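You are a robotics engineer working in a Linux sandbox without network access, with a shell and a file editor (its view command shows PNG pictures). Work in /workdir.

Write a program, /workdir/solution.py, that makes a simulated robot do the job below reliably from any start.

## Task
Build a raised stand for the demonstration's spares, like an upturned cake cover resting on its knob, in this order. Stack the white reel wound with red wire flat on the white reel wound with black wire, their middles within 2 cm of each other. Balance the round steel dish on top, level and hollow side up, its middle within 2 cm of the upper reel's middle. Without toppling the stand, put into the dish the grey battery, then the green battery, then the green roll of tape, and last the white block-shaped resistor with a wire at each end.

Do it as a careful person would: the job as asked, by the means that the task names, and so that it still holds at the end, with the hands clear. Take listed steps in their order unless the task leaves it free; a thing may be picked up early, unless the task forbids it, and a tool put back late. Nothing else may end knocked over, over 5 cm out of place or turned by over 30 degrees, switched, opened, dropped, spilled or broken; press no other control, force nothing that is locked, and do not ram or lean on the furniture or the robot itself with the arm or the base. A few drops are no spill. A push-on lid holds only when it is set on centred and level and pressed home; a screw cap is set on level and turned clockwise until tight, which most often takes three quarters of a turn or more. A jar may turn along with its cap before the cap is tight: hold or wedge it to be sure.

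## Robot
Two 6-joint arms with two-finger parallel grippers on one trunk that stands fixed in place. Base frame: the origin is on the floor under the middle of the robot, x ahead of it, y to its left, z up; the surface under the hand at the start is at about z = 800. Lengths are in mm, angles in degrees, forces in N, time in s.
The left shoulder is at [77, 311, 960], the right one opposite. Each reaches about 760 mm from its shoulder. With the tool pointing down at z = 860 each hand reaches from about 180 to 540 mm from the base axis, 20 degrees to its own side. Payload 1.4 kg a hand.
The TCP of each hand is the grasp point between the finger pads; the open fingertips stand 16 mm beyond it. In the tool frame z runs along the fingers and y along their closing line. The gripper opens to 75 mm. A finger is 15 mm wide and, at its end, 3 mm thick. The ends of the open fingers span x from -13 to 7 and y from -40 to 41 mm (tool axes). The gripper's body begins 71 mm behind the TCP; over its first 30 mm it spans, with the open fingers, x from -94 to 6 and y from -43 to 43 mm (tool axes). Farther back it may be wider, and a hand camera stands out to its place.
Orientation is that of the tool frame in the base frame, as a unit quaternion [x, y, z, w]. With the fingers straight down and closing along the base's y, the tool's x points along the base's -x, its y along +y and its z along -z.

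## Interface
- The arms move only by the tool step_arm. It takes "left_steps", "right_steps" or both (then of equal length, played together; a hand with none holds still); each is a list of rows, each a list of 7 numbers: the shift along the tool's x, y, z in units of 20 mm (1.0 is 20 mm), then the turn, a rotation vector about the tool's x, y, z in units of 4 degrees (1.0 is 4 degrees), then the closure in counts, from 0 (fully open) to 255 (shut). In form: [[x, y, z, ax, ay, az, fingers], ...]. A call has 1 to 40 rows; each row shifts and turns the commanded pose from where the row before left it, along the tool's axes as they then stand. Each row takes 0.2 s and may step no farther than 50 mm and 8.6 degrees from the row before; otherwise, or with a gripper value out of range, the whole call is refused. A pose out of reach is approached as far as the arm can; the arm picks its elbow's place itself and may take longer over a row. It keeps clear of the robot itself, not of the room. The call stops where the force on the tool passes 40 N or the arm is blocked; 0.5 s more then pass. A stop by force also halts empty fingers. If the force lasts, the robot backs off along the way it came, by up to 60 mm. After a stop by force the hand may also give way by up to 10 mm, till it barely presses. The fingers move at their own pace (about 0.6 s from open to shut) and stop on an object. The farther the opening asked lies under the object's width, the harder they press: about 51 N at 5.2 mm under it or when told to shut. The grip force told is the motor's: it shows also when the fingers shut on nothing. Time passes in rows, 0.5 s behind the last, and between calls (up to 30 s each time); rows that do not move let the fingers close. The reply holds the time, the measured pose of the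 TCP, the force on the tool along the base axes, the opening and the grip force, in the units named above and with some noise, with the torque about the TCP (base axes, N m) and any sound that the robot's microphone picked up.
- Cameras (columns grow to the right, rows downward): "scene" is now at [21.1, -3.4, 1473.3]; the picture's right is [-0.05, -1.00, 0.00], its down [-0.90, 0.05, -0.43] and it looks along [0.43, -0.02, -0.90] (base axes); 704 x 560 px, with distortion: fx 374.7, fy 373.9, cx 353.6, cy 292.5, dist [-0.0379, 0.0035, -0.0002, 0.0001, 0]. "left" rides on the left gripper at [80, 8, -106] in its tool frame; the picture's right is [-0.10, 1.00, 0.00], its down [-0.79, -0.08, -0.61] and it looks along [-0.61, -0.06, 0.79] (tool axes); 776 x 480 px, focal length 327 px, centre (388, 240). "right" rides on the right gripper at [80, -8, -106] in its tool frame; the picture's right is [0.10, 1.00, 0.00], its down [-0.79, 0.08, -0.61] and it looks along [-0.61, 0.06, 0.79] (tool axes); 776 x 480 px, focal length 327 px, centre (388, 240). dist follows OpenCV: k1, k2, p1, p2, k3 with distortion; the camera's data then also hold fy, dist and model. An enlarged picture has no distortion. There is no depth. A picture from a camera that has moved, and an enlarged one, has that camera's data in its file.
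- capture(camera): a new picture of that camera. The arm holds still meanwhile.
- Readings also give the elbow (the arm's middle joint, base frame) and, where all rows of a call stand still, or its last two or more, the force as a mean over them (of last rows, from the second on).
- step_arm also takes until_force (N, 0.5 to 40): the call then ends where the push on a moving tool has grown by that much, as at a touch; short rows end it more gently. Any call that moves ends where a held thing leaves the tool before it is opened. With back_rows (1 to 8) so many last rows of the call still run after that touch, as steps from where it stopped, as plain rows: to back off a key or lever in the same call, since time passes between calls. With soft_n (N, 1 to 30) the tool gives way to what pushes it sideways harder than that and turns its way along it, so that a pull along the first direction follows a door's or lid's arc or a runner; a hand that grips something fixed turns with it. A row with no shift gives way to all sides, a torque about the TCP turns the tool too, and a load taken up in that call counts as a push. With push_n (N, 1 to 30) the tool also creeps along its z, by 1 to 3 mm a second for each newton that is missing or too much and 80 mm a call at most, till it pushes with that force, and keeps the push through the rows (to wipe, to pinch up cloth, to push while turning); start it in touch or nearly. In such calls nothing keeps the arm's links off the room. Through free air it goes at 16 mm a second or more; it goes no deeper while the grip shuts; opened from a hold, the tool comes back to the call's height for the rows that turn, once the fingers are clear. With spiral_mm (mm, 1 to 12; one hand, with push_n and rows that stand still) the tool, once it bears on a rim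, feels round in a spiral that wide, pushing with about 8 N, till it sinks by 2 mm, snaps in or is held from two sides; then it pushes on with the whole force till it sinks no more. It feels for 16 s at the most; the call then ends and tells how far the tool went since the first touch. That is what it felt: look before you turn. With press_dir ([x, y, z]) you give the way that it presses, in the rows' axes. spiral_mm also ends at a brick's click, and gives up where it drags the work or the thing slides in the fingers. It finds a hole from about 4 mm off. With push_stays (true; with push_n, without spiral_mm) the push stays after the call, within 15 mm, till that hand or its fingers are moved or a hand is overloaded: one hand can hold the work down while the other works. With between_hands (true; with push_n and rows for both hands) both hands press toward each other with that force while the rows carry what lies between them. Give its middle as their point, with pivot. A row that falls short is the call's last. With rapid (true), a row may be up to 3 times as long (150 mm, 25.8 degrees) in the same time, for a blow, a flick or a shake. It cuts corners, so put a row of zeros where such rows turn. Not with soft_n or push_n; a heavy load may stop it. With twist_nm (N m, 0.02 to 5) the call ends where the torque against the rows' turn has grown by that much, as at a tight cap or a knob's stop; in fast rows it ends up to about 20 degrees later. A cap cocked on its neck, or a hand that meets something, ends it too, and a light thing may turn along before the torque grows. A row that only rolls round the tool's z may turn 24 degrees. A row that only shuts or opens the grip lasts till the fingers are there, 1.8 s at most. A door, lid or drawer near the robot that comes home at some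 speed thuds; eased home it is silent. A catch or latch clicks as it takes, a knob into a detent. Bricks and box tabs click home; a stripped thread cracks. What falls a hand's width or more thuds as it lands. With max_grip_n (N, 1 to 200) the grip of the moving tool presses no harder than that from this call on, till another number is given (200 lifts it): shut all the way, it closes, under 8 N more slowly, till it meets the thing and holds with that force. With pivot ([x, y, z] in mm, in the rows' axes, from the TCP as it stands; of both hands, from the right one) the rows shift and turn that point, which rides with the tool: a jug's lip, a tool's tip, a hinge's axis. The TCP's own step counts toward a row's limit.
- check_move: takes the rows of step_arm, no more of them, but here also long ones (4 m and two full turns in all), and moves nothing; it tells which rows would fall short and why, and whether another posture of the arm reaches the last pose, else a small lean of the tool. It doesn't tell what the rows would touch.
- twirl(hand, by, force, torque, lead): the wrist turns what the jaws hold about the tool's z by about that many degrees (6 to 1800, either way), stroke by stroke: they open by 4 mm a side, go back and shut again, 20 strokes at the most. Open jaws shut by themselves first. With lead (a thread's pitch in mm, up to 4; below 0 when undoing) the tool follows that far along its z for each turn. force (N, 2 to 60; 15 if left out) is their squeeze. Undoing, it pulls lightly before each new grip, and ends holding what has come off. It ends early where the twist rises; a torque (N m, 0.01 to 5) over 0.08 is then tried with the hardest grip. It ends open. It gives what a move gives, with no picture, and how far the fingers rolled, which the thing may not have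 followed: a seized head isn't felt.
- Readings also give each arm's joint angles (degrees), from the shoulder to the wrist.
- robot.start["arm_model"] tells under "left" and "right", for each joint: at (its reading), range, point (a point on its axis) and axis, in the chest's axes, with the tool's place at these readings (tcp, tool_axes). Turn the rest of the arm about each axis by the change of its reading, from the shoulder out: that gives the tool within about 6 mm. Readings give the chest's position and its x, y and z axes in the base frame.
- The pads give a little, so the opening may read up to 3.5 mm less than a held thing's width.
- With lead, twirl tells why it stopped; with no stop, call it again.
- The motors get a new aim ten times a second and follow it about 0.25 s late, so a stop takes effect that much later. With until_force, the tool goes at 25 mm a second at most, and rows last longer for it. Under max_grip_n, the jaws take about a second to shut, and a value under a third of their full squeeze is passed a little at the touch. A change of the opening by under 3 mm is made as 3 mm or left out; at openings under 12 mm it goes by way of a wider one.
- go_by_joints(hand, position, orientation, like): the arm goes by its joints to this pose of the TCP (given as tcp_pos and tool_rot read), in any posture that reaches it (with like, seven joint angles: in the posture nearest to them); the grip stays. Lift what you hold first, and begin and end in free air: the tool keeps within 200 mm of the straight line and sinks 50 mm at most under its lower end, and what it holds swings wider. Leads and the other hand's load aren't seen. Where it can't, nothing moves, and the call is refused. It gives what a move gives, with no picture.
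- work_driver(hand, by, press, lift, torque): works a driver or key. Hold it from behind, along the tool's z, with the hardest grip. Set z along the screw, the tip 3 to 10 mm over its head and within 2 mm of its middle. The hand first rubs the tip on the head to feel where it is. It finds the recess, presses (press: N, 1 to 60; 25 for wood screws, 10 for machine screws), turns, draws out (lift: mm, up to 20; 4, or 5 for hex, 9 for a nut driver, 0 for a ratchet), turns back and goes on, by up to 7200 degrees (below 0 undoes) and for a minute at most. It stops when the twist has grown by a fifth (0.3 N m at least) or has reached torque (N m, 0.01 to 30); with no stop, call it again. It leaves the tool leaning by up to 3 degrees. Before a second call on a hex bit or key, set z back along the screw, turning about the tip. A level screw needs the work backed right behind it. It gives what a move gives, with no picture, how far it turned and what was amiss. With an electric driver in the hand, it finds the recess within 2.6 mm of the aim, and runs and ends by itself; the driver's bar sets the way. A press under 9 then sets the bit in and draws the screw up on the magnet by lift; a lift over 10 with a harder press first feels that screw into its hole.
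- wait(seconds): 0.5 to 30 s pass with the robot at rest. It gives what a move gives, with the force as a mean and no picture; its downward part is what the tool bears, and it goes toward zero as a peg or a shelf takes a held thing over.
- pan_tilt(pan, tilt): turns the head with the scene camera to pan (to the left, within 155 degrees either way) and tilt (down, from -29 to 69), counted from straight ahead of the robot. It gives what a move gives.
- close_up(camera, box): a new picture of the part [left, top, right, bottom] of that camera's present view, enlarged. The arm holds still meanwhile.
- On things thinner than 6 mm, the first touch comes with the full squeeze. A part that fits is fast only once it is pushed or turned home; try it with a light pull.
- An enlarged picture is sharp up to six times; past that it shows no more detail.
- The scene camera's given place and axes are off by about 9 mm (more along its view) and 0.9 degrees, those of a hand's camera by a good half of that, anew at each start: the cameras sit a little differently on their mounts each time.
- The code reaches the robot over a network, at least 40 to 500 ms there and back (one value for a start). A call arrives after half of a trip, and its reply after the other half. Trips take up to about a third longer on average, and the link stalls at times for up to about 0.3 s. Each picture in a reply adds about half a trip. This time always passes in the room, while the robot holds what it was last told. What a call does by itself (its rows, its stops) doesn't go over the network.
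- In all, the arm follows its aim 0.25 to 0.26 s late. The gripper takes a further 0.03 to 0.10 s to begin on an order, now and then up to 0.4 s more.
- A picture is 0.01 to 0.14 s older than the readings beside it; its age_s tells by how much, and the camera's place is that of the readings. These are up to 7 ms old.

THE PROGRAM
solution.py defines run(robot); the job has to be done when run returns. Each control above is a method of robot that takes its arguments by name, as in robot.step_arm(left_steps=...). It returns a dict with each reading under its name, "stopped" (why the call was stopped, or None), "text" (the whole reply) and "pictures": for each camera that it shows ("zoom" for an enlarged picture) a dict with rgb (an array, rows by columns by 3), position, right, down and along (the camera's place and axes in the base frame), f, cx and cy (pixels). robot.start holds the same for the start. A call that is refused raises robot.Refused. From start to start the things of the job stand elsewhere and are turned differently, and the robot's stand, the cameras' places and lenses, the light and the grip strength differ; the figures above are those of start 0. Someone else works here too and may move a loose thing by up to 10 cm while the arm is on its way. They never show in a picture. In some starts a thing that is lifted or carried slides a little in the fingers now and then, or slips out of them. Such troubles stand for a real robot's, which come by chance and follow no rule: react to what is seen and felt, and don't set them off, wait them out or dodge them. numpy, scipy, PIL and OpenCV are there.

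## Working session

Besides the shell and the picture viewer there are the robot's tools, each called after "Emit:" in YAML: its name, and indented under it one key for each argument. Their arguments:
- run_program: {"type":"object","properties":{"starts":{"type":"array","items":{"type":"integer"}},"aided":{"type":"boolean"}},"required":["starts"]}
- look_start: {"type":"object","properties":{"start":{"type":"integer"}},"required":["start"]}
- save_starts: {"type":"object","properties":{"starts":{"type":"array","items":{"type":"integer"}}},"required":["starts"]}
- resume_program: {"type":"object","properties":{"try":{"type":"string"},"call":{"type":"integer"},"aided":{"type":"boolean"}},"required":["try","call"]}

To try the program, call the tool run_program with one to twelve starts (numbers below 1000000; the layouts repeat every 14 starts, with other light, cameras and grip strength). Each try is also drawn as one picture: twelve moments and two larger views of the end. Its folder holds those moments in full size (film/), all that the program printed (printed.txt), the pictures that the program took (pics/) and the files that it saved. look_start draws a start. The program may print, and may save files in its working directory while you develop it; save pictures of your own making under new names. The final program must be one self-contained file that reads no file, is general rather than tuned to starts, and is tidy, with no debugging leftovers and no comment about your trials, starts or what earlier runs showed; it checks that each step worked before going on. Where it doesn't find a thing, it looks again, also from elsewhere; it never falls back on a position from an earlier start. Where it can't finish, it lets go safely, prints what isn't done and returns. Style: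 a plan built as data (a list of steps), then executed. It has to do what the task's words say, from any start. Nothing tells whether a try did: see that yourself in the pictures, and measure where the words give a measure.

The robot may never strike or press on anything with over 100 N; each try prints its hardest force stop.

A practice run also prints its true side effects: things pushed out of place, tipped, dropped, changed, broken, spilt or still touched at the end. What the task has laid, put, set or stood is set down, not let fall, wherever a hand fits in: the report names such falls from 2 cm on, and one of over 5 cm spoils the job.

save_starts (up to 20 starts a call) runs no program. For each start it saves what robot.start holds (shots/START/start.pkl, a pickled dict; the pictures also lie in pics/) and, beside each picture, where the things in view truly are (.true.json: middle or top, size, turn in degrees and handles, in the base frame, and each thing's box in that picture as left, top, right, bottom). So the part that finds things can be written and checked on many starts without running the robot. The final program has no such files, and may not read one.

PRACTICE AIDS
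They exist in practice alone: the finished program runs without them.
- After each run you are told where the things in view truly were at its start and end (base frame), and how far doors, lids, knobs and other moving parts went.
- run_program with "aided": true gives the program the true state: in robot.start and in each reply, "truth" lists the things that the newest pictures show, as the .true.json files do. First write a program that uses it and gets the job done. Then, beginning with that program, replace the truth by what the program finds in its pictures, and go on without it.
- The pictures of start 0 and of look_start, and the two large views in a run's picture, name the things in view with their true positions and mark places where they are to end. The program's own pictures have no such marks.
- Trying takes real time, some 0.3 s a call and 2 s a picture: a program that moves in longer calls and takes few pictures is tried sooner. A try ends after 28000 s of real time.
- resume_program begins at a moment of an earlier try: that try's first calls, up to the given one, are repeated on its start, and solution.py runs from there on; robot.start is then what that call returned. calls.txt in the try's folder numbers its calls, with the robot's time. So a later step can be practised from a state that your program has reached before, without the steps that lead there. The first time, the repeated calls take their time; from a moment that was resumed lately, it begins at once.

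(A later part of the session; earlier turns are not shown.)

```bash
cd /workdir && wc -l src/* && cat build && cat src/a_head.py src/b_geom.py src/c_shapes.py
```

```text
   17 src/a_head.py
   82 src/b_geom.py
  139 src/c_shapes.py
  238 src/d_vision.py
  225 src/e_arm.py
  407 src/f_bench.py
  232 src/g_plan.py
  240 src/h_job.py
 1580 total
#!/bin/bash
cd /workdir; cat src/*.py > solution.py; [ "$1" = final ] || cat dev/hook.py >> solution.py; python3 -m py_compile solution.py && wc -l solution.py
"""Stack two reels, balance a dish on them and put four spares into the dish.

Lengths are in mm and angles in degrees. The head camera maps the bench. The arms'
readings are only roughly true, so each hand finds its own place in that map from
its camera before it takes or leaves anything.
"""
from dataclasses import dataclass, field, replace

import cv2
import numpy as np
from scipy import ndimage
from scipy.optimize import least_squares
from scipy.spatial import cKDTree
from scipy.spatial.transform import Rotation

TABLE = 800.0
UP = np.array([0.0, 0.0, 1.0])


# ---------------------------------------------------------------- geometry

def turn(vector):
    """Rotation matrix of a rotation vector."""
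    return Rotation.from_rotvec(np.radians(vector)).as_matrix()


def turn_of(matrix):
    """Rotation vector of a rotation matrix."""
    return np.degrees(Rotation.from_matrix(matrix).as_rotvec())


def length(vector):
    return float(np.linalg.norm(vector))


def heading(angle):
    return np.array([np.cos(np.radians(angle)), np.sin(np.radians(angle)), 0.0])


def bearing(vector):
    return float(np.degrees(np.arctan2(vector[1], vector[0])))


def wrapped(angle):
    return (angle + 180) % 360 - 180


def squared_up(matrix):
    """The rotation nearest to a matrix of rounded axes."""
    return Rotation.from_matrix(matrix).as_matrix()


class Pose:
    """A rigid frame: place p and axes R (as columns)."""

    def __init__(self, p=(0, 0, 0), R=None):
        self.p = np.array(p, float)
        self.R = np.eye(3) if R is None else np.array(R, float)

    def __matmul__(self, other):
        return Pose(self.p + self.R @ other.p, self.R @ other.R)

    def __call__(self, points):
        return np.asarray(points, float) @ self.R.T + self.p

    def inverse(self):
        return Pose(-self.R.T @ self.p, self.R.T)

    def moved(self, shift, by=(0, 0, 0)):
        return Pose(self.p + shift, turn(by) @ self.R)

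    def minus(self, other):
        """The shift and the turn that lead from the other pose to this one."""
        return np.r_[self.p - other.p, turn_of(self.R @ other.R.T)]

    def steps_to(self, other, count):
        step = other.minus(self) / count
        return [self.moved(step[:3] * k, step[3:] * k) for k in range(1, count + 1)]

    @property
    def yaw(self):
        return bearing(self.R[:, 0])

    @property
    def tilt(self):
        return float(np.degrees(np.arccos(np.clip(self.R[2, 2], -1, 1))))


def ring(radius, z, count=48):
    angles = np.linspace(0, 2 * np.pi, count, endpoint=False)
    return np.c_[radius * np.cos(angles), radius * np.sin(angles), np.full(count, float(z))]


def block(xs, ys, zs):
    return np.array([[x, y, z] for x in xs for y in ys for z in zs], float)


def lying_cylinder(radius, half):
    return np.vstack([ring(radius, x, 24)[:, [2, 0, 1]] for x in (-half, half)]) + radius * UP


# ---------------------------------------------------------------- the things

@dataclass
class Outline:
    """The convex outline of some points: `channel` is higher inside it (sign 1) or lower (-1).

    The channel "any" takes every change of colour for an edge. The `fine` channel serves for the last pixels.
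    What lies `behind` the convex hull of some other points is left out.
    """
    points: np.ndarray
    channel: str
    sign: int = 1
    fine: str = None
    behind: np.ndarray = None


@dataclass
class Shape:
    """A kind of thing. Its origin is the middle of its foot; a long thing lies along its x."""
    half: tuple
    height: float
    colour: str
    outlines: list
    round: bool = False
    wires: float = 0.0

    @property
    def reach(self):
        return self.half[0] + self.wires

    @property
    def hull(self):
        if self.round:
            return np.vstack([ring(self.half[0], z, 24) for z in (0, self.height)])
        x, y = self.reach, self.half[1]
        return block((-x, x), (-y, y), (0, self.height))

    @property
    def skin(self):
        """Points spread over the thing's sides, for keeping it clear of others."""
        if self.round:
            return np.vstack([self.hull, ring(self.half[0] / 2, 0, 8)])
        x, y = self.half
        wires = block(np.linspace(-self.reach, self.reach, 15), (0,), (self.height / 2,))
        return np.vstack([block(np.linspace(-x, x, 7), (-y, y), (0, self.height)), wires])


REEL = Shape((27, 27), 24, "white", round=True, outlines=[
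    Outline(ring(27, 24), "bright"), Outline(ring(5.85, 24), "bright", -1)])
BOTTOM_REEL = replace(REEL, outlines=[
    *REEL.outlines, Outline(ring(27, 0.5), "bright", behind=np.vstack([ring(29, 24), ring(24, 6)]))])
DISH = Shape((75, 75), 42, "other", round=True, outlines=[
    Outline(np.vstack([ring(74.7, z, 96) for z in (40.4, 41.6)]), "tint", fine="any")])
TAPE = Shape((31, 31), 19, "green", round=True, outlines=[
    Outline(np.vstack([ring(31, 0), ring(31, 19)]), "green"), Outline(ring(20.25, 19), "green", -1)])
GREY_CELL = Shape((25, 7), 14, "grey", [Outline(lying_cylinder(7.2, 24.3), "tint")])
GREEN_CELL = Shape((25, 7), 14, "green", [Outline(lying_cylinder(7.2, 24.3), "tint")])
RESISTOR = Shape((24, 5), 9, "white", [Outline(block((-24, 24), (-5, 5), (0, 9)), "tint", fine="any")], wires=21)

SHAPES = {"dish": DISH, "red reel": REEL, "black reel": BOTTOM_REEL, "tape": TAPE,
          "green battery": GREEN_CELL, "resistor": RESISTOR, "grey battery": GREY_CELL}
SPARES = ("grey battery", "green battery", "tape", "resistor")

# The dish stands on a narrow foot. Its floor's height and radius, and the slope of its wall:
DISH_FOOT, DISH_FLOOR, DISH_INNER, DISH_SLOPE = 45.0, 14.0, 63.5, 18.0
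DISH_PROFILE = [(0, 1), (DISH_FOOT, 1), (DISH_FOOT, 10), (0, 10), (DISH_INNER, 10), (71, 39), (74, 41)]


@dataclass
class Body:
    """Something whose pose is fitted; `slack` is how far it may be from `prior` (3 shifts, 3 turns)."""
    pose: Pose
    slack: tuple = (0, 0, 0, 0, 0, 0)
    outlines: list = field(default_factory=list)
    prior: Pose = None
    match: float = 0.0
    seen: float = 0.0

    def __post_init__(self):
        self.prior = self.prior or self.pose


# ---------------------------------------------------------------- a hand, in its tool frame

FULL_OPENING = 75.0
TIP = np.array([-0.5, 0.0, 16.0])
FINGER_SLANT = 21.0
# Cuts through a finger: z, far x, near x, thickness.
FINGER_CUTS = [(16, -6, 5, 3), (10, -11, 5, 4), (4, -17, 6, 5), (-2, -22, 6, 6), (-8, -28, 6, 7),
               (-14, -35, 7, 9.5), (-20, -42, 7, 12), (-26, -49, 7, 14.5), (-32, -57, 8, 17),
               (-38, -68, 8, 19.5), (-44, -92, 8, 22), (-54, -92, 8, 22)]
FINGER_END = np.array([[5, 0, 16], [5, 2.8, 16.2], [-5.9, 0, 16], [5.5, 6.1, -4], [7, 0, -4],
                       [-18, 0, 2.4], [-24.6, 0, -8]])
PALM = block(np.linspace(-94, 8, 6), np.linspace(-45, 45, 5), (-56, -80))
WRIST = np.vstack([ring(36, z, 12) for z in (-90, -130, -170, -210)]) + [-44, 0, 0]
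CAMERA = np.vstack([block((62, 80, 100), (-26, 0, 26), (-90, -108, -126)), block((20, 40), (-8, 8), (-112,))])


def both_fingers(points, opening):
    finger = points + [0, opening / 2, 0]
    return [finger, finger * [1, -1, 1]]


def finger_points(cuts):
    return np.vstack([block(np.linspace(far, near, 4), (0, thick), (z,)) for z, far, near, thick in cuts])


FINGER = finger_points(FINGER_CUTS)


def hand_parts(opening):
    """Nearly convex pieces that make up a hand; the last two are out of its camera's sight."""
    pieces = [finger_points(FINGER_CUTS[:5]), finger_points(FINGER_CUTS[4:10]), finger_points(FINGER_CUTS[9:])]
    return [part for piece in pieces for part in both_fingers(piece, opening)] + [PALM, WRIST, CAMERA]


def hand_points(opening):
    return np.vstack([*both_fingers(FINGER, opening), PALM, WRIST, CAMERA])


DOWN = np.diag([-1.0, 1.0, -1.0])


def tool_axes(yaw, lean=0.0, side=0.0):
    """Fingers down and the camera behind; `lean` swings the tips ahead and `side` to the left."""
    return turn(UP * yaw) @ turn((0, -lean, 0)) @ turn((side, 0, 0)) @ DOWN


def tool_yaw(axes):
    return bearing(axes[:, 1]) - 90


def lifted(tool, height):
    """The tool drawn up by that much, in the plane of its pads."""
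    across = tool.R[:, 1]
    way = UP - across * across[2]
    return tool.moved(way / way[2] * height)
```

```bash
cd /workdir && cat src/d_vision.py
```

```text
# ---------------------------------------------------------------- pictures

def ramp(value, low, high):
    return np.clip((value - low) / (high - low), 0, 1).astype(np.float32)


def camera_pose(picture):
    axes = np.column_stack([picture[axis] for axis in ("right", "down", "along")])
    return Pose(picture["position"], squared_up(axes))


class View:
    """An undistorted picture, its colours measured against those of the bench top."""

    def __init__(self, picture, camera):
        self.camera = camera
        self.f = picture["f"]
        self.centre = np.array([picture["cx"], picture["cy"]]) - 0.5
        self.rgb = picture["rgb"].astype(np.float32)
        self.size = np.array(self.rgb.shape[1::-1])
        self.clear = np.ones(self.rgb.shape[:2], np.uint8)
        smooth = cv2.GaussianBlur(self.rgb, (0, 0), 0.7)
        r, g, b = cv2.split(smooth / self.bench_colour())
        self.bright = (r + g + b) / 3
        self.warm, self.green, red = (excess / (self.bright + 0.1) for excess in (r - b, g - (r + b) / 2, r - g))
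        # Whatever isn't the bench is warmer, greener or, where the picture burns out, much brighter.
        tint = np.max([self.warm, self.green, (self.bright - 1.3) / 3], 0)
        self.channels = {"bright": self.bright / 4, "green": g - (r + b) / 2, "tint": np.minimum(tint, 0.25) * 2,
                         "any": np.log(cv2.merge([r, g, b]) + 0.25) / 2}
        green, red = ramp(self.green, 0.15, 0.3), ramp(red, 0.35, 0.6)
        plain = ramp(tint, 0.05, 0.11) * (1 - green) * (1 - red)
        self.colours = {"other": ramp(np.maximum(tint, -self.warm - 0.1), 0.06, 0.13), "green": green, "red": red,
                        "white": plain * np.maximum(ramp(self.bright, 1.45, 1.8), ramp(smooth.min(2), 210, 240)),
                        "grey": plain * (1 - ramp(self.bright, 1.7, 2.1)) * ramp(self.bright, 0.45, 0.65)}

    def against_steel(self, region):
        """Measure the colours against the steel in a region instead: the spares are less warm, or brighter."""
        steel = region & (self.green < 0.08)
        cool = np.percentile(self.warm[steel], 75) - self.warm
        light = self.bright - max(1.5, np.percentile(self.bright[steel], 70))
        white = ramp(light, 0.1, 0.4) * region
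        grey = ramp(cool, 0.07, 0.18) * (1 - ramp(self.green, 0.03, 0.08)) * (1 - white) * region
        self.colours = {"white": white, "grey": grey, "green": ramp(self.green, 0.25, 0.4) * ramp(cool, 0.1, 0.16)}
        self.channels.update(green=cool.astype(np.float32), tint=np.maximum(cool * 2, light / 2).astype(np.float32))

    def bench_colour(self):
        """The bench top is the bluest of the large areas."""
        pixels = cv2.blur(self.rgb, (5, 5))[::4, ::4].reshape(-1, 3) + 1
        r, g, b = np.log(pixels).T
        usable = (pixels.min(1) > 25) & (pixels.max(1) < 240) & (abs(g - (r + b) / 2) < 0.12)
        usable &= b - r < 0.45
        if usable.sum() < 100:
            return np.median(pixels, 0)
        blue = (b - r)[usable]
        return np.median(pixels[usable][abs(blue - np.percentile(blue, 85) + 0.02) < 0.05], 0)

    def project(self, points):
        local = self.camera.pose.inverse()(points)
        return self.centre + self.f * local[..., :2] / np.maximum(local[..., 2:], 1.0)

    def shows(self, point, margin=0):
        pixel = self.project(point)
        return bool((pixel > -margin).all() and (pixel < self.size + margin).all())

    def on_level(self, pixel, level):
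        """Where a pixel's ray meets a level plane."""
        eye = self.camera.pose
        ray = eye.R @ np.r_[(pixel - self.centre) / self.f, 1]
        return eye.p + ray * (level - eye.p[2]) / ray[2]

    def sample(self, image, pixels):
        pixels = np.clip(pixels, -10, 5000).astype(np.float32)
        return cv2.remap(image, pixels[..., 0], pixels[..., 1], cv2.INTER_LINEAR)

    def region(self, points, grow=0):
        """Mask of what the convex hull of the points covers."""
        mask = np.zeros_like(self.clear)
        hull = cv2.convexHull(np.clip(self.project(points), -9000, 9000).astype(np.int32))
        cv2.fillConvexPoly(mask, hull, 1)
        if grow:
            cv2.polylines(mask, [hull], True, int(grow > 0), 2 * abs(grow))
        return mask > 0

    def hide(self, points, grow=5):
        self.clear[self.region(points, grow)] = 0

    def trace(self, outline, pose):
        """Points along the outline as seen from here, with their pixels and outward normals."""
        points = pose(outline.points)
        pixels = self.project(points)
        order = cv2.convexHull(pixels.astype(np.float32), returnPoints=False)[:, 0]
        order = np.r_[order, order[0]]
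        points, pixels = points[order], pixels[order]
        sides = np.diff(pixels, axis=0)
        run = np.r_[0, np.cumsum(np.linalg.norm(sides, axis=1) + 1e-6)]
        count = int(np.clip(run[-1] / 4, 8, 120))
        at = (np.arange(count) + 0.5) * run[-1] / count
        side = np.searchsorted(run, at) - 1
        share = ((at - run[side]) / np.diff(run)[side])[:, None]
        points = points[side] * (1 - share) + points[side + 1] * share
        normals = sides[side][:, ::-1] * [1, -1] / np.diff(run)[side, None]
        pixels, shown = self.project(points), np.ones(count, bool)
        if outline.behind is not None:
            cover = cv2.convexHull(self.project(pose(outline.behind)).astype(np.float32))
            gaps = np.array([-cv2.pointPolygonTest(cover, tuple(pixel), True) for pixel in pixels])
            shown = gaps >= min(0, gaps.max())
        return points[shown], pixels[shown], normals[shown]

    def contrast(self, pixels, normals, step):
        """How plainly the colour changes across these pixels, from 0 to 1."""
        outside, inside = (self.sample(self.channels["any"], pixels + k * normals) for k in (step, -step))
        return np.tanh(np.linalg.norm(outside - inside, axis=2) / 0.07)

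    def edges(self, outline, pose, reach):
        """For each point of the outline: how far out the picture's edge is, if it is found at all."""
        points, pixels, normals = self.trace(outline, pose)
        steps = np.arange(-reach - 2, reach + 2.1, 0.5)
        lines = pixels[:, None] + steps[:, None] * normals[:, None]
        along = normals[:, None, ::-1] * [-1, 1]
        channel = outline.fine if outline.fine and reach <= 3 else outline.channel
        profile = sum(self.sample(self.channels[channel], lines + k * along) for k in (-1.5, 0, 1.5))
        rise = ndimage.gaussian_filter1d(profile / 3, 1.6, axis=1, order=1)[:, 3:-3] * 2
        fall = np.linalg.norm(rise, axis=2) if channel == "any" else -outline.sign * rise
        steps = steps[3:-3]
        peak = (fall[:, 1:-1] >= fall[:, :-2]) & (fall[:, 1:-1] > fall[:, 2:]) & (fall[:, 1:-1] > 0.018)
        merit = peak * fall[:, 1:-1] / (1 + (steps[1:-1] / reach) ** 2)
        best, rows = merit.argmax(1) + 1, np.arange(len(points))
        before, top, after = (fall[rows, best + k] for k in (-1, 0, 1))
        offset = steps[best] + 0.25 * (before - after) / np.minimum(before - 2 * top + after, -1e-9)
        visible = self.sample(self.clear, lines).min(1) > 0
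        return points, pixels + np.clip(offset, -99, 99)[:, None] * normals, normals, visible, merit.max(1) > 0


def fit(sightings, reaches=(8, 5, 3, 2, 2)):
    """Move cameras and bodies until the outlines lie on the edges; a sighting is (view, body)."""
    bodies = list({id(b): b for view, body in sightings for b in (view.camera, body)}.values())
    column = {id(body): 6 * k for k, body in enumerate(bodies)}
    traces = [(view, body, outline) for view, body in sightings for outline in body.outlines]
    slack = np.r_[np.concatenate([body.slack for body in bodies]), np.full(len(traces), 0.4)]
    free = slack > 0
    swell = np.zeros(len(traces))
    for reach in reaches:
        found = []
        for view, body, outline in traces:
            points, *rest = view.edges(outline, body.pose, reach)
            found.append((body.pose.inverse()(points), *rest))
        for _ in range(3):
            off = np.r_[np.concatenate([body.pose.minus(body.prior) for body in bodies]), swell]
            stiffness = np.where(free, 1 / np.maximum(slack, 1e-6) ** 2, 0)
            normal, pull = np.diag(stiffness), -stiffness * off
            tally = {id(body): np.zeros(3) for body in bodies}
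            for k, ((view, body, _), (local, edge, normals, visible, hit)) in enumerate(zip(traces, found)):
                points, camera = body.pose(local), view.camera.pose
                miss = ((edge - view.project(points)) * normals).sum(1) - swell[k]
                x = camera.inverse()(points)
                slope = np.c_[normals, -(normals * x[:, :2]).sum(1) / x[:, 2]] * view.f / x[:, 2:]
                slope = slope @ camera.R.T
                rows = np.zeros((len(points), len(slack)))
                for who, sign in ((body, 1), (view.camera, -1)):
                    lever = np.radians(np.cross(points - who.pose.p, slope))
                    rows[:, column[id(who)]:column[id(who)] + 6] = sign * np.c_[slope, lever]
                rows[:, 6 * len(bodies) + k] = 1
                weight = visible * hit / (1 + (miss / (0.3 * reach)) ** 2) ** 2
                normal += rows.T @ (rows * weight[:, None])
                pull += rows.T @ (weight * miss)
                tally[id(body)] += (visible & hit & (abs(miss) < 1.3)).sum(), visible.sum(), len(visible)
            step = np.zeros(len(slack))
            step[free] = np.linalg.solve(normal[np.ix_(free, free)], pull[free])
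            for k, body in enumerate(bodies):
                body.pose = body.pose.moved(step[6 * k:6 * k + 3], step[6 * k + 3:6 * k + 6])
            swell += step[6 * len(bodies):]
    for body in bodies:
        good, visible, total = tally[id(body)]
        body.match, body.seen = good / max(visible, 1), visible / max(total, 1)


def search(view, shape, centre, half, foot=TABLE, count=3):
    """The likeliest poses of a shape that rests at height `foot`, within `half` (x, y) of `centre`."""
    cell = 3.0 if shape is DISH else 1.5
    margin = shape.half[0] + 18
    xs, ys = (np.arange(c - h - margin, c + h + margin, cell) for c, h in zip(centre, half))
    level = foot + shape.height * (1.0 if shape.round else 0.6)
    pixels = view.project(np.stack(np.broadcast_arrays(xs[:, None], ys, level), -1))
    known = view.sample(view.clear, pixels).astype(np.float32)
    own = view.sample(view.colours[shape.colour], pixels) * known
    alone = not shape.round and shape.colour != "green" and "other" in view.colours
    alien = view.sample(view.colours["other"], pixels) * known if alone else own
    span = np.arange(-int(margin / cell), int(margin / cell) + 1) * cell
    dx, dy = np.meshgrid(span, span, indexing="ij")

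    def mean(image, kernel):
        kernel = kernel.astype(np.float32) / kernel.sum()
        cover = cv2.filter2D(known, -1, kernel, borderType=cv2.BORDER_CONSTANT)
        return cv2.filter2D(image, -1, kernel, borderType=cv2.BORDER_CONSTANT) / (cover + 1e-3), cover

    yaws = [0] if shape.round else list(range(0, 180, 10))
    scores = []
    for yaw in yaws:
        c, s, _ = heading(yaw)
        if shape.round:
            out = np.hypot(dx, dy) - shape.half[0]
        else:
            out = np.maximum(abs(c * dx + s * dy) - shape.half[0], abs(c * dy - s * dx) - shape.half[1])
        hollow = (out < -10) & (shape is TAPE)
        inside, cover = mean(own, (out < -1) & ~hollow)
        around, _ = mean(alien, (out > 5) & (out < 12) | hollow & (out < -15))
        scores.append((inside - around) * ramp(cover, 0.3, 0.7))
    scores = np.array(scores)
    score, poses = scores.max(0), []
    while len(poses) < count and score.max() > 0.3:
        i, j = np.unravel_index(score.argmax(), score.shape)
        poses.append((float(score[i, j]), Pose((xs[i], ys[j], foot), turn(UP * yaws[scores[:, i, j].argmax()]))))
        score = np.where(np.hypot(xs[:, None] - xs[i], ys - ys[j]) < 1.3 * shape.half[0], 0, score)
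    return poses


def search_near(view, shape, pose, window, least=0.4):
    """The shape's likeliest pose within a window round this one; None if nothing like it is there."""
    guesses = [guess for score, guess in search(view, shape, pose.p[:2], (window, window), pose.p[2]) if score > least]
    return next((guess for guess in guesses if length(guess.p - pose.p) < 1.5 * window), None)


def fit_mount(picture, nominal, opening):
    """Where a hand's camera really sits on the tool, from the fingertips in its picture; or None."""
    camera = Body(nominal, (6, 6, 6, 0.4, 0.4, 0.4))
    view = View(picture, camera)
    fingers = Body(Pose(), outlines=[Outline(end, "bright", -1) for end in both_fingers(FINGER_END, opening)])
    traces = [view.trace(outline, fingers.pose) for outline in fingers.outlines]
    points, normals = (np.vstack([trace[k] for trace in traces]) for k in (0, 2))
    shifts = block(*[np.arange(-15, 15.1, 1.25)] * 3)
    pixels = view.project(points - shifts[:, None])
    light = np.log(view.channels["bright"] + 0.03)
    contrast = view.sample(light, pixels + 2.5 * normals) - view.sample(light, pixels - 2.5 * normals)
    camera.pose = nominal.moved(shifts[np.clip(contrast, -0.3, 0.3).sum(1).argmax()])
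    fit([(view, fingers)], (4, 3, 2, 2))
    return camera.pose if fingers.match > 0.45 else None
```

```bash
cd /workdir && cat src/e_arm.py src/f_bench.py
```

```text
# ---------------------------------------------------------------- the arms

# Near a straight elbow the tool strays from its readings, unless the elbow bends only a little in each row.
ELBOW_EASY, ELBOW_LEAST, ELBOW_STEP = 62.0, 38.0, 1.2


class Trouble(Exception):
    """A step went wrong in a way that another try may mend."""


class Chain:
    """An arm's joints, from the robot's own model of it."""
    WEIGHTS = np.array([1, 1, 1, 3, 3, 3.0])

    def __init__(self, model, chest):
        self.used = [k for k, axis in enumerate(model["axis"]) if length(axis) > 0.5]
        self.at, axes, points, limits = (np.array(model[key])[self.used] for key in ("at", "axis", "point", "range"))
        self.axes = axes @ chest.R.T / np.linalg.norm(axes, axis=1)[:, None]
        self.points = chest(points)
        self.low, self.high = limits.T
        self.tool = chest @ Pose(model["tcp"], squared_up(np.transpose(model["tool_axes"])))
        self.base = self.points[0]

    def forward(self, joints):
        """The tool's pose, and how it changes with each joint."""
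        frame, axes, points = Pose(), [], []
        for R, axis, point in zip(turn(self.axes * (joints - self.at)[:, None]), self.axes, self.points):
            axes.append(frame.R @ axis)
            points.append(frame(point))
            frame = frame @ Pose(point - R @ point, R)
        tool = frame @ self.tool
        return tool, np.c_[np.radians(np.cross(axes, tool.p - np.array(points))), axes].T

    def solve(self, target):
        """Joint angles for a pose, whatever the joints' limits; None if the arm is too short."""
        swing = wrapped(bearing(target.p - self.base) - bearing(self.tool.p - self.base))
        joints = self.at.copy()
        joints[0] += swing * np.sign(self.axes[0, 2])
        joints[-1] += wrapped(tool_yaw(target.R) - tool_yaw(self.tool.R) - swing) * np.sign(self.axes[-1, 2])
        joints[-1] = wrapped(joints[-1])
        for _ in range(14):
            tool, slope = self.forward(joints)
            miss, slope = target.minus(tool) * self.WEIGHTS, slope * self.WEIGHTS[:, None]
            if length(miss) < 0.05:
                return joints
            step = np.linalg.solve(slope.T @ slope + 0.01 * np.eye(6), slope.T @ miss)
            joints = joints + step * min(1, 25 / abs(step).max())
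        return None


def between(start, end, share, base):
    """A pose on the way from one to the other; the tool turns the way that the wrist allows."""
    yaws, tilts = [], []
    for pose in (start, end):
        outward = bearing(pose.p - base)
        yaws.append(outward + wrapped(tool_yaw(pose.R) - outward))
        tilts.append(turn_of(turn(-UP * yaws[-1]) @ pose.R @ DOWN))
    yaw, tilt, place = (a + (b - a) * share for a, b in (yaws, tilts, (start.p, end.p)))
    return Pose(place, turn(UP * yaw) @ turn(tilt) @ DOWN)


@dataclass
class Load:
    """A held thing: its pose in the tool's frame, the grip on it and the pose it was taken from."""
    name: str
    in_hand: Pose
    grip: "Grip"
    home: Pose

    def __post_init__(self):
        self.as_taken = self.in_hand

    @property
    def shape(self):
        return SHAPES[self.name]


class Arm:
    """One arm. `pose` is the tool's true pose: the reading, put right by the joints' known errors."""

    def __init__(self, robot, side):
        start = robot.start
        self.robot, self.side = robot, side
        chest = Pose(start["chest position"], squared_up(np.transpose(start["chest axes"])))
        self.chain = Chain(start["arm_model"][side], chest)
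        self.errors = np.zeros(6)
        self.read(start)
        self.command, self.adrift = self.reading, False
        self.mount = self.reading.inverse() @ camera_pose(start["pictures"][side])
        self.mount_known = False
        self.sighted = None
        self.aperture = FULL_OPENING
        self.load = None

    def read(self, reply):
        side = self.side
        self.reading = Pose(reply[f"{side}_tcp_pos"], Rotation.from_quat(reply[f"{side}_tool_rot"]).as_matrix())
        self.joints = np.array(reply[f"{side}_joint angles"])[self.chain.used]
        self.opening = reply[f"{side}_gripper_width"]

    @property
    def pose(self):
        true, told = (self.chain.forward(q)[0] for q in (self.joints + self.errors, self.joints))
        return true @ told.inverse() @ self.reading

    @property
    def holding(self):
        return self.load is not None and self.opening > 0.8

    def learn(self, seen):
        """Adopt the joint errors that put the tool where it was seen to be."""
        weights = np.array([3, 3, 3, 10, 10, 10.0])
        for _ in range(4):
            slope = self.chain.forward(self.joints + self.errors)[1] * weights[:, None]
            miss = seen.minus(self.pose) * weights
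            self.errors += np.linalg.solve(slope.T @ slope + 0.5 * np.eye(6), slope.T @ miss)
        self.sighted = seen

    def strain(self, target):
        """How awkward a pose is for this arm; infinite if it is out of reach."""
        joints = self.chain.solve(target)
        if joints is None:
            return np.inf
        joints = joints - self.errors
        spare = np.minimum(joints - self.chain.low, self.chain.high - joints)
        if spare.min() < 3 or joints[2] < ELBOW_LEAST:
            return np.inf
        return (np.maximum(0, 15 - spare) / 8).sum() + max(0, ELBOW_EASY + 4 - joints[2]) / 9 + (joints[-1] / 70) ** 2

    def within_reach(self, target):
        """The pose, with the fingers tipped outward as far as it takes to reach it."""
        hinge = np.cross(heading(bearing(target.p - self.chain.base)), UP)
        for extra in range(0, 40, 3):
            tipped = target.moved(np.zeros(3), hinge * extra)
            if self.strain(tipped) < np.inf:
                return tipped
        return target

    def as_told(self, target):
        """What the readings say when the tool truly is at this pose."""
        joints = self.chain.solve(target)
        if joints is None:
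            joints = self.joints + self.errors
        return self.chain.forward(joints - self.errors)[0] @ self.chain.forward(joints)[0].inverse() @ target

    def paced(self, poses):
        """The commands, with more put between them where the elbow is nearly straight."""
        poses = [self.command, *poses]
        elbows = [0 if joints is None else joints[2] for joints in map(self.chain.solve, poses)]
        changes = abs(np.diff(np.clip(elbows, ELBOW_LEAST - 10, ELBOW_EASY)))
        return [pose for start, end, change in zip(poses, poses[1:], changes)
                for pose in start.steps_to(end, int(change / ELBOW_STEP) + 1)]

    def play(self, poses, rest=1, **options):
        """Command these poses, one a row, then stand still."""
        closure = int(round(255 * (1 - np.clip(self.aperture / FULL_OPENING, 0, 1))))
        rows = []
        for pose in self.paced(poses) + [None] * rest:
            step = Pose() if pose is None else self.command.inverse() @ pose
            rows.append([*map(float, np.r_[step.p / 20, turn_of(step.R) / 4]), closure])
            self.command = pose or self.command
        for first in range(0, len(rows), 40):
            reply = self.robot.step_arm(**{f"{self.side}_steps": rows[first:first + 40]}, **options)
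            self.read(reply)
            if reply["stopped"]:
                self.command, self.adrift = self.reading, True
                raise Trouble(f"the {self.side} arm stopped: {reply['stopped']}")

    def go(self, *targets, speed=130.0):
        """Move through true poses in straight lines, easing in and out of each."""
        poses, start = [], self.command
        for end in map(self.as_told, targets):
            middle = between(start, end, 0.5, self.chain.base)
            far = max(length(end.p - start.p) / speed, 2 * length(middle.minus(start)[3:]) / 26)
            count = int(np.ceil(far / 0.2)) + 1
            pace = np.minimum(1.0, np.minimum(np.arange(count), np.arange(count)[::-1]) + 0.5)
            poses += [between(start, end, share, self.chain.base) for share in np.cumsum(pace) / pace.sum()]
            start = end
        self.play(poses)

    def settle(self, target, within=1.0):
        """Work the command against the joints' friction until the tool is at the pose.

        Returns True if it came down on something first; it then presses no more than it did at that touch.
        """
        aim = self.as_told(target)
        moving = self.command, self.reading
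        for _ in range(6):
            miss = aim.minus(self.reading)
            if length(miss[:3]) < within and length(miss[3:]) < 0.8 * within:
                break
            lead = self.command.moved(0.88 * miss[:3], 0.7 * miss[3:]).minus(aim)
            self.glide(aim.moved(np.clip(lead[:3], -16, (16, 16, 28)), np.clip(lead[3:], -4, 4)))
            if abs(self.reading.p[2] - moving[1].p[2]) > 0.7:
                moving = self.command, self.reading
            elif self.command.p[2] < moving[0].p[2] - 5 and self.command.p[2] < self.reading.p[2] - 9:
                self.glide(moving[0])
                return True
        return False

    def glide(self, command):
        """Shift the command slowly by a short way."""
        step = command.minus(self.command)
        self.play(self.command.steps_to(command, int(max(length(step[:3]) / 8, length(step[3:]) / 3)) + 1))

    def grip(self, aperture, force=200):
        self.aperture = aperture
        self.play([], rest=3, max_grip_n=force)

    def park(self):
        """Stand aside, high above the bench and out of the head camera's way."""
        outward = np.sign(self.chain.base[1])
        target = Pose(np.r_[self.chain.base[:2] + (160, 250 * outward), TABLE + 200], tool_axes(50 * outward, 10))
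        if length(target.p - self.pose.p) > 40:
            above = self.within_reach(self.pose.moved(UP * max(0, TABLE + 160 - self.pose.p[2])))
            self.go(above)
            self.aperture = FULL_OPENING
            self.go(target, speed=200)
        if self.adrift:
            self.command, self.adrift = self.as_told(target), False
            orientation = Rotation.from_matrix(self.command.R).as_quat()
            self.read(self.robot.go_by_joints(hand=self.side, position=self.command.p.tolist(),
                                              orientation=orientation.tolist()))


# ---------------------------------------------------------------- the map of the bench

WORK_CENTRE, WORK_HALF = (450.0, 0.0), (230.0, 570.0)
HEAD_TILT = 58
# The heights at which a thing may stand while the stand is built.
LEVELS = {"red reel": (TABLE, TABLE + REEL.height), "dish": (TABLE, TABLE + 2 * REEL.height)}


def distance_to(shape, pose, points):
    """Distance of points from a thing; below zero inside it."""
    x, y, z = pose.inverse()(points).T
    if shape is DISH:
        flat, gaps = np.c_[np.hypot(x, y), z], []
        for start, run in zip(DISH_PROFILE, np.diff(DISH_PROFILE, axis=0)):
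            share = np.clip((flat - start) @ run / (run @ run), 0, 1)
            gaps.append(np.linalg.norm(flat - start - share[:, None] * run, axis=1) - 1)
        return np.min(gaps, 0)
    sides = [np.hypot(x, y) - shape.half[0]] if shape.round else [abs(x) - shape.half[0], abs(y) - shape.half[1]]
    out = np.array([*sides, abs(z - shape.height / 2) - shape.height / 2])
    gap = np.linalg.norm(np.maximum(out, 0), axis=0) + np.minimum(out.max(0), 0)
    if shape.wires:
        gap = np.minimum(gap, np.linalg.norm([np.maximum(abs(x) - shape.reach, 0), y, z - shape.height / 2], axis=0))
    return gap


def upright(pose, shape, rise=0):
    """A body for a thing that stands or lies on a level top, whose height is known to within `rise`."""
    return Body(pose, (10, 10, rise, 0, 0, 0 if shape.round else 10), shape.outlines)


def wire_is_red(view, pose):
    winding = view.region(pose(np.vstack([ring(22, 2), ring(22, 22)]))) & ~view.region(pose(ring(27, 24)), 1)
    winding &= view.clear > 0
    return winding.sum() > 10 and view.colours["red"][winding].mean() > 0.25


def levelled(view, shape, pose, level):
    """The pose on a level top that looks the same from this view."""
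    top = view.on_level(view.project(pose(shape.height * UP)), level + shape.height)
    return Pose(top - shape.height * UP, turn(UP * pose.yaw))


def identify(name, view, guess):
    """The fitted body if the named thing is at about this pose in the view, else None."""
    shape = SHAPES[name]
    if not shape.round and not (guess := search_near(view, shape, guess, 15, least=0.65)):
        return None
    body = upright(guess, shape, rise=10)
    fit([(view, body)], (12, 8, 5, 3, 2))
    if body.match < 0.55 or body.seen < 0.4:
        return None
    if name.endswith("reel") and wire_is_red(view, body.pose) != (name == "red reel"):
        return None
    return upright(levelled(view, shape, body.pose, guess.p[2]), shape)


def agrees(view, shape, body):
    """Whether a picture bears out a fitted body. A long thing's sides fit even if it has shifted along them."""
    if body.match < 0.45 or body.seen < 0.15:
        return False
    ends = view.project(body.pose(block((-21, -19, -17, 17, 19, 21), (-2, 0, 2), (shape.height - 1,)))).reshape(2, -1, 2)
    bare = view.sample(view.clear, ends) * (1 - view.sample(view.colours["other"], ends))
    return shape.round or bare.mean(1).max() < 0.85


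def find_level(name, view, guess):
    """The fitted body of a thing that may be raised or askew: its size in the picture tells its height."""
    shape, tilt = SHAPES[name], 15 if name == "dish" else 0
    free = Body(guess, (40, 40, 40, tilt, tilt, 0), shape.outlines)
    fit([(view, free)], (30, 20, 12, 8, 5, 3, 2) if shape is DISH else (12, 8, 5, 3, 2))
    level = min(LEVELS[name], key=lambda level: abs(level - free.pose.p[2]))
    if abs(level - free.pose.p[2]) < 12 and free.pose.tilt < 5:
        return identify(name, view, levelled(view, shape, free.pose, level))
    return free if shape is DISH and free.match > 0.6 else None


class Bench:
    """Where the things are, as the head camera shows them."""

    def __init__(self, robot, arms):
        self.robot, self.arms = robot, arms
        self.things = {}
        self.carried = set()
        self.hidden = {}
        self.clutter = np.zeros((0, 2))
        self.bare = np.zeros((0, 2))
        self.head_error = None
        robot.pan_tilt(pan=0, tilt=HEAD_TILT)
        picture = robot.capture(camera="scene")["pictures"]["scene"]
        self.head = View(picture, Body(camera_pose(picture)))

    def close_up(self, points):
        """An enlarged head camera picture that takes in the points, with the hands masked."""
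        pixels, size = self.head.project(points), self.head.size
        low, high = pixels.min(0) - 6, pixels.max(0) + 6
        half = size * np.clip(((high - low) / size).max(), 1 / 6, 1) / 2
        middle = np.clip((low + high) / 2, half, size - half)
        box = [int(value) for value in (*(middle - half), *(middle + half))]
< truncated lines 326-351 >
...ide and before and before.p[2] > TABLE + 5:
                self.things[name] = inside[name]
            elif sighting := self.find(name, tiles, before):
                self.things[name], sightings[name] = sighting[1].pose, sighting
            elif name in inside:
                self.things[name] = inside[name]
            elif name in SPARES and before and self.dish_may_hide(name, before):
                self.things[name] = before
            if name == "dish" and name in self.things:
                inside = self.look_into_dish()
        if self.head_error is None and len(sightings) > 3:
            self.calibrate_head(sightings)
        self.chart(tiles)

    def look_into_dish(self):
        """The poses of those spares that a hand has carried and that now show on the dish's floor."""
        dish, names = self.things["dish"], [name for name in SHAPES if name in SPARES and name in self.carried]
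        if not names:
            return {}
        view = self.close_up_of(DISH, dish)
        view.against_steel(view.region(dish(ring(70, DISH.height))))
        return {name: pose for name in names if (pose := self.find_in_dish(name, view))}

    def under_stand(self, name, last):
        """The pose of a reel that bears the next part of the stand: hidden by that part, it goes with it."""
        above = {"red reel": "dish", "black reel": "red reel"}.get(name)
        if above not in self.things or abs(self.things[above].p[2] - LEVELS[above][1]) > 1:
            self.hidden.pop(name, None)
            return None
        below = self.things[above].p - REEL.height * UP
        offset = last.p - below if last and length(last.p - below) < 25 else np.zeros(3)
        return Pose(below + self.hidden.setdefault(name, offset))

    def guesses(self, name, tiles, last):
        """Poses worth a closer look: where the thing last was, then where the overview shows its like."""
        shape = SHAPES[name]
        if last and (name in LEVELS or last.p[2] < TABLE + 1):
            yield last
        found = [guess for view, centre, half in tiles for guess in search(view, shape, centre, half)]
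        for _, guess in sorted(found, key=lambda guess: -guess[0])[:5]:
            if self.room(guess(shape.height / 2 * UP)[None]) > 2:
                seen = (identify(name, view, guess) for view, _, _ in tiles if view.shows(guess.p))
                body = next(filter(None, seen), None)
                if body or shape is DISH:
                    yield body.pose if body else guess

    def find(self, name, tiles, last):
        """A close-up that shows the thing, and its body fitted there; None if it isn't found."""
        for guess in self.guesses(name, tiles, last):
            view = self.close_up_of(SHAPES[name], guess)
            for other, pose in self.things.items():
                view.hide(pose(SHAPES[other].hull), 0)
            raised = name in LEVELS and self.head_error is not None
            body = (find_level if raised else identify)(name, view, guess)
            if body:
                return view, body
        return None

    def find_in_dish(self, name, view):
        """The pose of a spare on the dish's floor, or None."""
        shape, floor = SHAPES[name], self.things["dish"](DISH_FLOOR * UP)
        for score, guess in search(view, shape, floor[:2], (45, 45), floor[2]):
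            body = upright(guess, shape)
            fit([(view, body)], (12, 8, 5, 4))
            if body.match > 0.35 and score + body.match > 1 and length(body.pose.p - floor) < DISH_INNER - shape.half[1]:
                view.hide(body.pose(shape.outlines[0].points), 0)
                return body.pose
        return None

    def dish_may_hide(self, name, pose):
        """Whether a thing lies in the dish or, for the head camera, a good part of it behind the dish."""
        if "dish" not in self.things:
            return False
        thing = self.head.region(pose(SHAPES[name].hull))
        return (thing & self.head.region(self.things["dish"](DISH.hull))).sum() > 0.3 * thing.sum()

    def chart(self, tiles):
        """Note which spots of the bench top are bare, and which bear things that aren't the job's."""
        (x, y), (deep, wide), cell = WORK_CENTRE, WORK_HALF, 5
        spots = np.stack(np.meshgrid(np.arange(x - deep, x + deep, cell), np.arange(y - wide, y + wide, cell),
                                     TABLE, indexing="ij"), -1)[:, :, 0]
        known, taken = np.zeros((2, *spots.shape[:2]), bool)
        for view, _, _ in tiles:
            other = view.colours["other"].copy()
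            for name, pose in self.things.items():
                other[view.region(pose(SHAPES[name].hull), 6)] = 0
            pixels = view.project(spots)
            clear = view.sample(view.clear, pixels) > 0
            known |= clear
            taken |= clear & (view.sample(cv2.blur(other, (5, 5)), pixels) > 0.5)
        patches = ndimage.label(taken | ~known)[0]
        off_bench = np.isin(patches, patches[0]) & (patches > 0)
        self.clutter = spots[taken & ~off_bench][:, :2]
        self.bare = spots[ndimage.distance_transform_edt(np.pad(known & ~taken, 1))[1:-1, 1:-1] * cell > 55][:, :2]

    def calibrate_head(self, sightings):
        """The things' known sizes give the head camera's height and tilt over the bench."""
        told = self.head.camera.pose
        camera = Body(told, (6, 6, 10, 1, 1, 0.01))
        for view, body in sightings.values():
            view.camera = camera
            body.slack = np.array(body.slack) * 5
        fit(list(sightings.values()), (10, 7, 5, 3, 2, 2))
        self.head_error = told.inverse() @ camera.pose
        self.things.update({name: body.pose for name, (_, body) in sightings.items()})

    def gaps(self, points, but=()):
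        """The distance of each point from the nearest of the job's things."""
        gaps = [distance_to(SHAPES[name], pose, points) for name, pose in self.things.items() if name not in but]
        return np.min([*gaps, np.full(len(points), np.inf)], 0)

    def room(self, points, but=()):
        return self.gaps(points, but).min()

    def room_over_clutter(self, points, height=30):
        low = points[points[:, 2] < TABLE + height, :2]
        if not len(low) or not len(self.clutter):
            return np.inf
        return cKDTree(self.clutter).query(low)[0].min()

    def rests_on(self, name, support, within):
        """Whether a thing stands level on another, with their middles so close."""
        if not {name, support} <= self.things.keys():
            return False
        step = self.things[name].p - self.things[support].p
        return self.things[name].tilt < 3 and abs(step[2] - SHAPES[support].height) < 3 and length(step[:2]) < within

    def in_dish(self, name):
        if name not in SPARES or not {name, "dish"} <= self.things.keys():
            return False
        local = self.things["dish"].inverse()(self.things[name].p)
        return length(local[:2]) < DISH_INNER and DISH_FLOOR / 2 < local[2] < DISH.height

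    def covered(self, name):
        """Whether a thing lies under or in another, so that it is no good as a landmark."""
        return self.in_dish(name) or any(self.rests_on(other, name, 30) for other in LEVELS)


# ---------------------------------------------------------------- the hands' cameras

class Eyes:
    """Finds a hand's place in the map, and the place of what it holds."""

    def __init__(self, robot, bench):
        self.robot, self.bench = robot, bench

    def view(self, arm):
        picture = self.robot.capture(camera=arm.side)["pictures"][arm.side]
        if not arm.mount_known and arm.opening > 25 and not arm.load:
            mount = fit_mount(picture, arm.mount, arm.opening)
            arm.mount, arm.mount_known = mount or arm.mount, mount is not None
        tool = arm.pose
        view = View(picture, Body(tool @ arm.mount))
        for part in hand_parts(arm.opening)[:-2]:
            view.hide(tool(part), 4 if arm.mount_known else 20)
        return view

    def measure_load(self, arm, view):
        """Fit the held thing's pose in the hand: it can slide along the pads and swing between them."""
        load, shape = arm.load, arm.load.shape
        camera, view.camera = view.camera, Body(arm.mount)
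        in_hand, match = (self.fit_round_load if shape.round else self.fit_long_load)(load, view)
        view.camera = camera
        if match > 0.55:
            load.in_hand = in_hand
        return match

    def fit_round_load(self, load, view):
        shape, pads, best = load.shape, Pose(load.in_hand.inverse().p), None
        outlines = [Outline(pads.inverse()(o.points), o.channel, o.sign) for o in shape.outlines]
        slack = (5, 4, 5, 8, 8, 8) if shape is DISH else (3, 0.5, 3, 1.5, 4, 1.5)
        for swing in block((0, -8, 8), (0, -12, 12), (0, -8, 8)) if shape is DISH else block((0,), (0, -15, 15), (0,)):
            body = Body((load.in_hand @ pads).moved(np.zeros(3), swing), slack, outlines)
            fit([(view, body)], (24, 16, 10, 6, 4, 3, 2))
            if best is None or body.match > best.match + 0.05:
                best = body
            if best.match > 0.75:
                break
        return best.pose @ pads.inverse(), best.match

    def fit_long_load(self, load, view):
        """Only its ends tell where it is. A swing is hard to make out, so it counts as the sinking of an end."""
        taken, shape, best = load.as_taken, load.shape, (0, load.in_hand)
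        points, _, normals = view.trace(shape.outlines[0], taken)
        middle = taken(shape.height / 2 * UP)
        slides = block(np.arange(-8, 8.1, 0.5), (0,), np.arange(-8, 4.1, 0.5))
        for swing in (0, -8, 8, -16, 16, -26, 26):
            swung = (points - middle) @ turn((0, swing, 0)).T + middle
            contrast = view.contrast(view.project(swung + (slides @ taken.R.T)[:, None]), normals, 1.2)
            score = contrast.mean(1) - 0.008 * np.linalg.norm(slides, axis=1) - 0.004 * abs(swing)
            if score.max() > best[0]:
                sunk = shape.half[0] * abs(np.sin(np.radians(swing)))
                best = (score.max(), taken @ Pose(slides[score.argmax()] - sunk * UP))
        return best[::-1]

    def sight(self, arm, wanted=None):
        """Look through a hand's camera and fix the hand's place by the things that it shows.

        The wanted thing's place in the map gives way a little to the picture. Returns the names of the things seen.
        """
        bench, view = self.bench, self.view(arm)
        tool, camera = arm.pose, view.camera
        if arm.load:
            self.measure_load(arm, view)
            view.hide((tool @ arm.load.in_hand)(arm.load.shape.hull), 4)
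        if arm.sighted is None:
            shift, twist = 10, 4
        else:
            change = tool.minus(arm.sighted)
            travel = length(change[:3]) + 2 * length(change[3:])
            shift, twist = 1 + travel / 120, 0.35 + travel / 500
        camera.slack = (shift,) * 3 + (twist,) * 3
        marks = self.landmarks(view, wanted)
        starts = [camera.prior, self.roughly(view, marks, 12 + 12 * twist)]
        seen, bodies = max((self.align(view, start, marks, wanted) for start in starts),
                           key=lambda fitted: sum(body.match * body.seen for body in fitted[1].values()))
        if bodies:
            arm.learn(seen @ arm.mount.inverse())
        if wanted in bodies:
            bench.things[wanted] = bodies[wanted].pose
        return set(bodies)

    def landmarks(self, view, wanted):
        """The mapped things that a view should show well: near, from above and with nothing in front."""
        eye, marks, in_front = view.camera.pose.p, {}, np.zeros_like(view.clear, bool)
        for name, pose in sorted(self.bench.things.items(), key=lambda thing: length(thing[1].p - eye)):
            shape, far = SHAPES[name], length(pose.p - eye)
            if self.bench.covered(name) or not view.shows(pose.p, 150 if shape is DISH else 60):
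                continue
            region = view.region(pose(shape.hull))
            steep = eye[2] - pose.p[2] - shape.height > 0.17 * far
            if name == wanted or far < 450 and steep and (region & in_front).sum() < 0.25 * region.sum():
                marks[name] = pose
            in_front |= region
        return marks

    def roughly(self, view, marks, window):
        """The camera's pose that lays the mapped things over the like patches of colour near them."""
        camera, mapped, pixels = view.camera, [], []
        for name, pose in marks.items():
            if guess := search_near(view, SHAPES[name], pose, window):
                top = SHAPES[name].height * 0.8 * UP
                mapped.append(pose.p + top)
                pixels.append(view.project(guess.p + top))

        def misses(change):
            camera.pose = camera.prior.moved(change[:3], change[3:])
            return np.r_[(view.project(mapped) - pixels).ravel() / 2.5, change / camera.slack]

        change = least_squares(misses, np.zeros(6), loss="soft_l1").x if mapped else np.zeros(6)
        return camera.prior.moved(change[:3], change[3:])

    def align(self, view, start, marks, wanted):
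        """Fit the camera to the things' edges; returns its pose and the bodies that agree with the picture."""
        view.camera.pose, bodies = start, {}
        for reaches, afresh in (((14, 10, 7, 5, 3), marks), ((3, 2), {}), ((8, 5, 3), marks), ((3, 2, 2), {})):
            for name, pose in afresh.items():
                shape, give = SHAPES[name], 1.5 if name == wanted else 0.8
                bodies.setdefault(name, Body(pose, (give, give, 0, 0, 0, 0 if shape.round else 3 * give), shape.outlines))
            if bodies:
                fit([(view, body) for body in bodies.values()], reaches)
            bodies = {name: body for name, body in bodies.items() if agrees(view, SHAPES[name], body)}
        return view.camera.pose, bodies

    def watch_dish(self, arm):
        """Fix the hand's place by the dish in it, with the head camera: the dish hides the stand from the hand's."""
        body = Body(arm.pose @ arm.load.in_hand, (3, 3, 2, 0.7, 0.7, 0), DISH.outlines)
        fit([(self.bench.close_up_of(DISH, body.pose), body)], (30, 20, 12, 8, 5, 3, 2))
        if body.match * body.seen > 0.25:
            arm.learn(body.pose @ arm.load.in_hand.inverse())
        return body.match * body.seen

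    def look_for(self, arm, name):
        """Search all that a hand's camera shows of the bench for a thing; returns whether it was found."""
        bench, shape = self.bench, SHAPES[name]
        self.sight(arm)
        view = self.view(arm)
        for _, guess in search(view, shape, arm.pose.p[:2], (260, 260), count=6):
            if bench.room(guess(shape.height / 2 * UP)[None]) > 2 and (body := identify(name, view, guess)):
                bench.things[name] = body.pose
                return True
        return False
```

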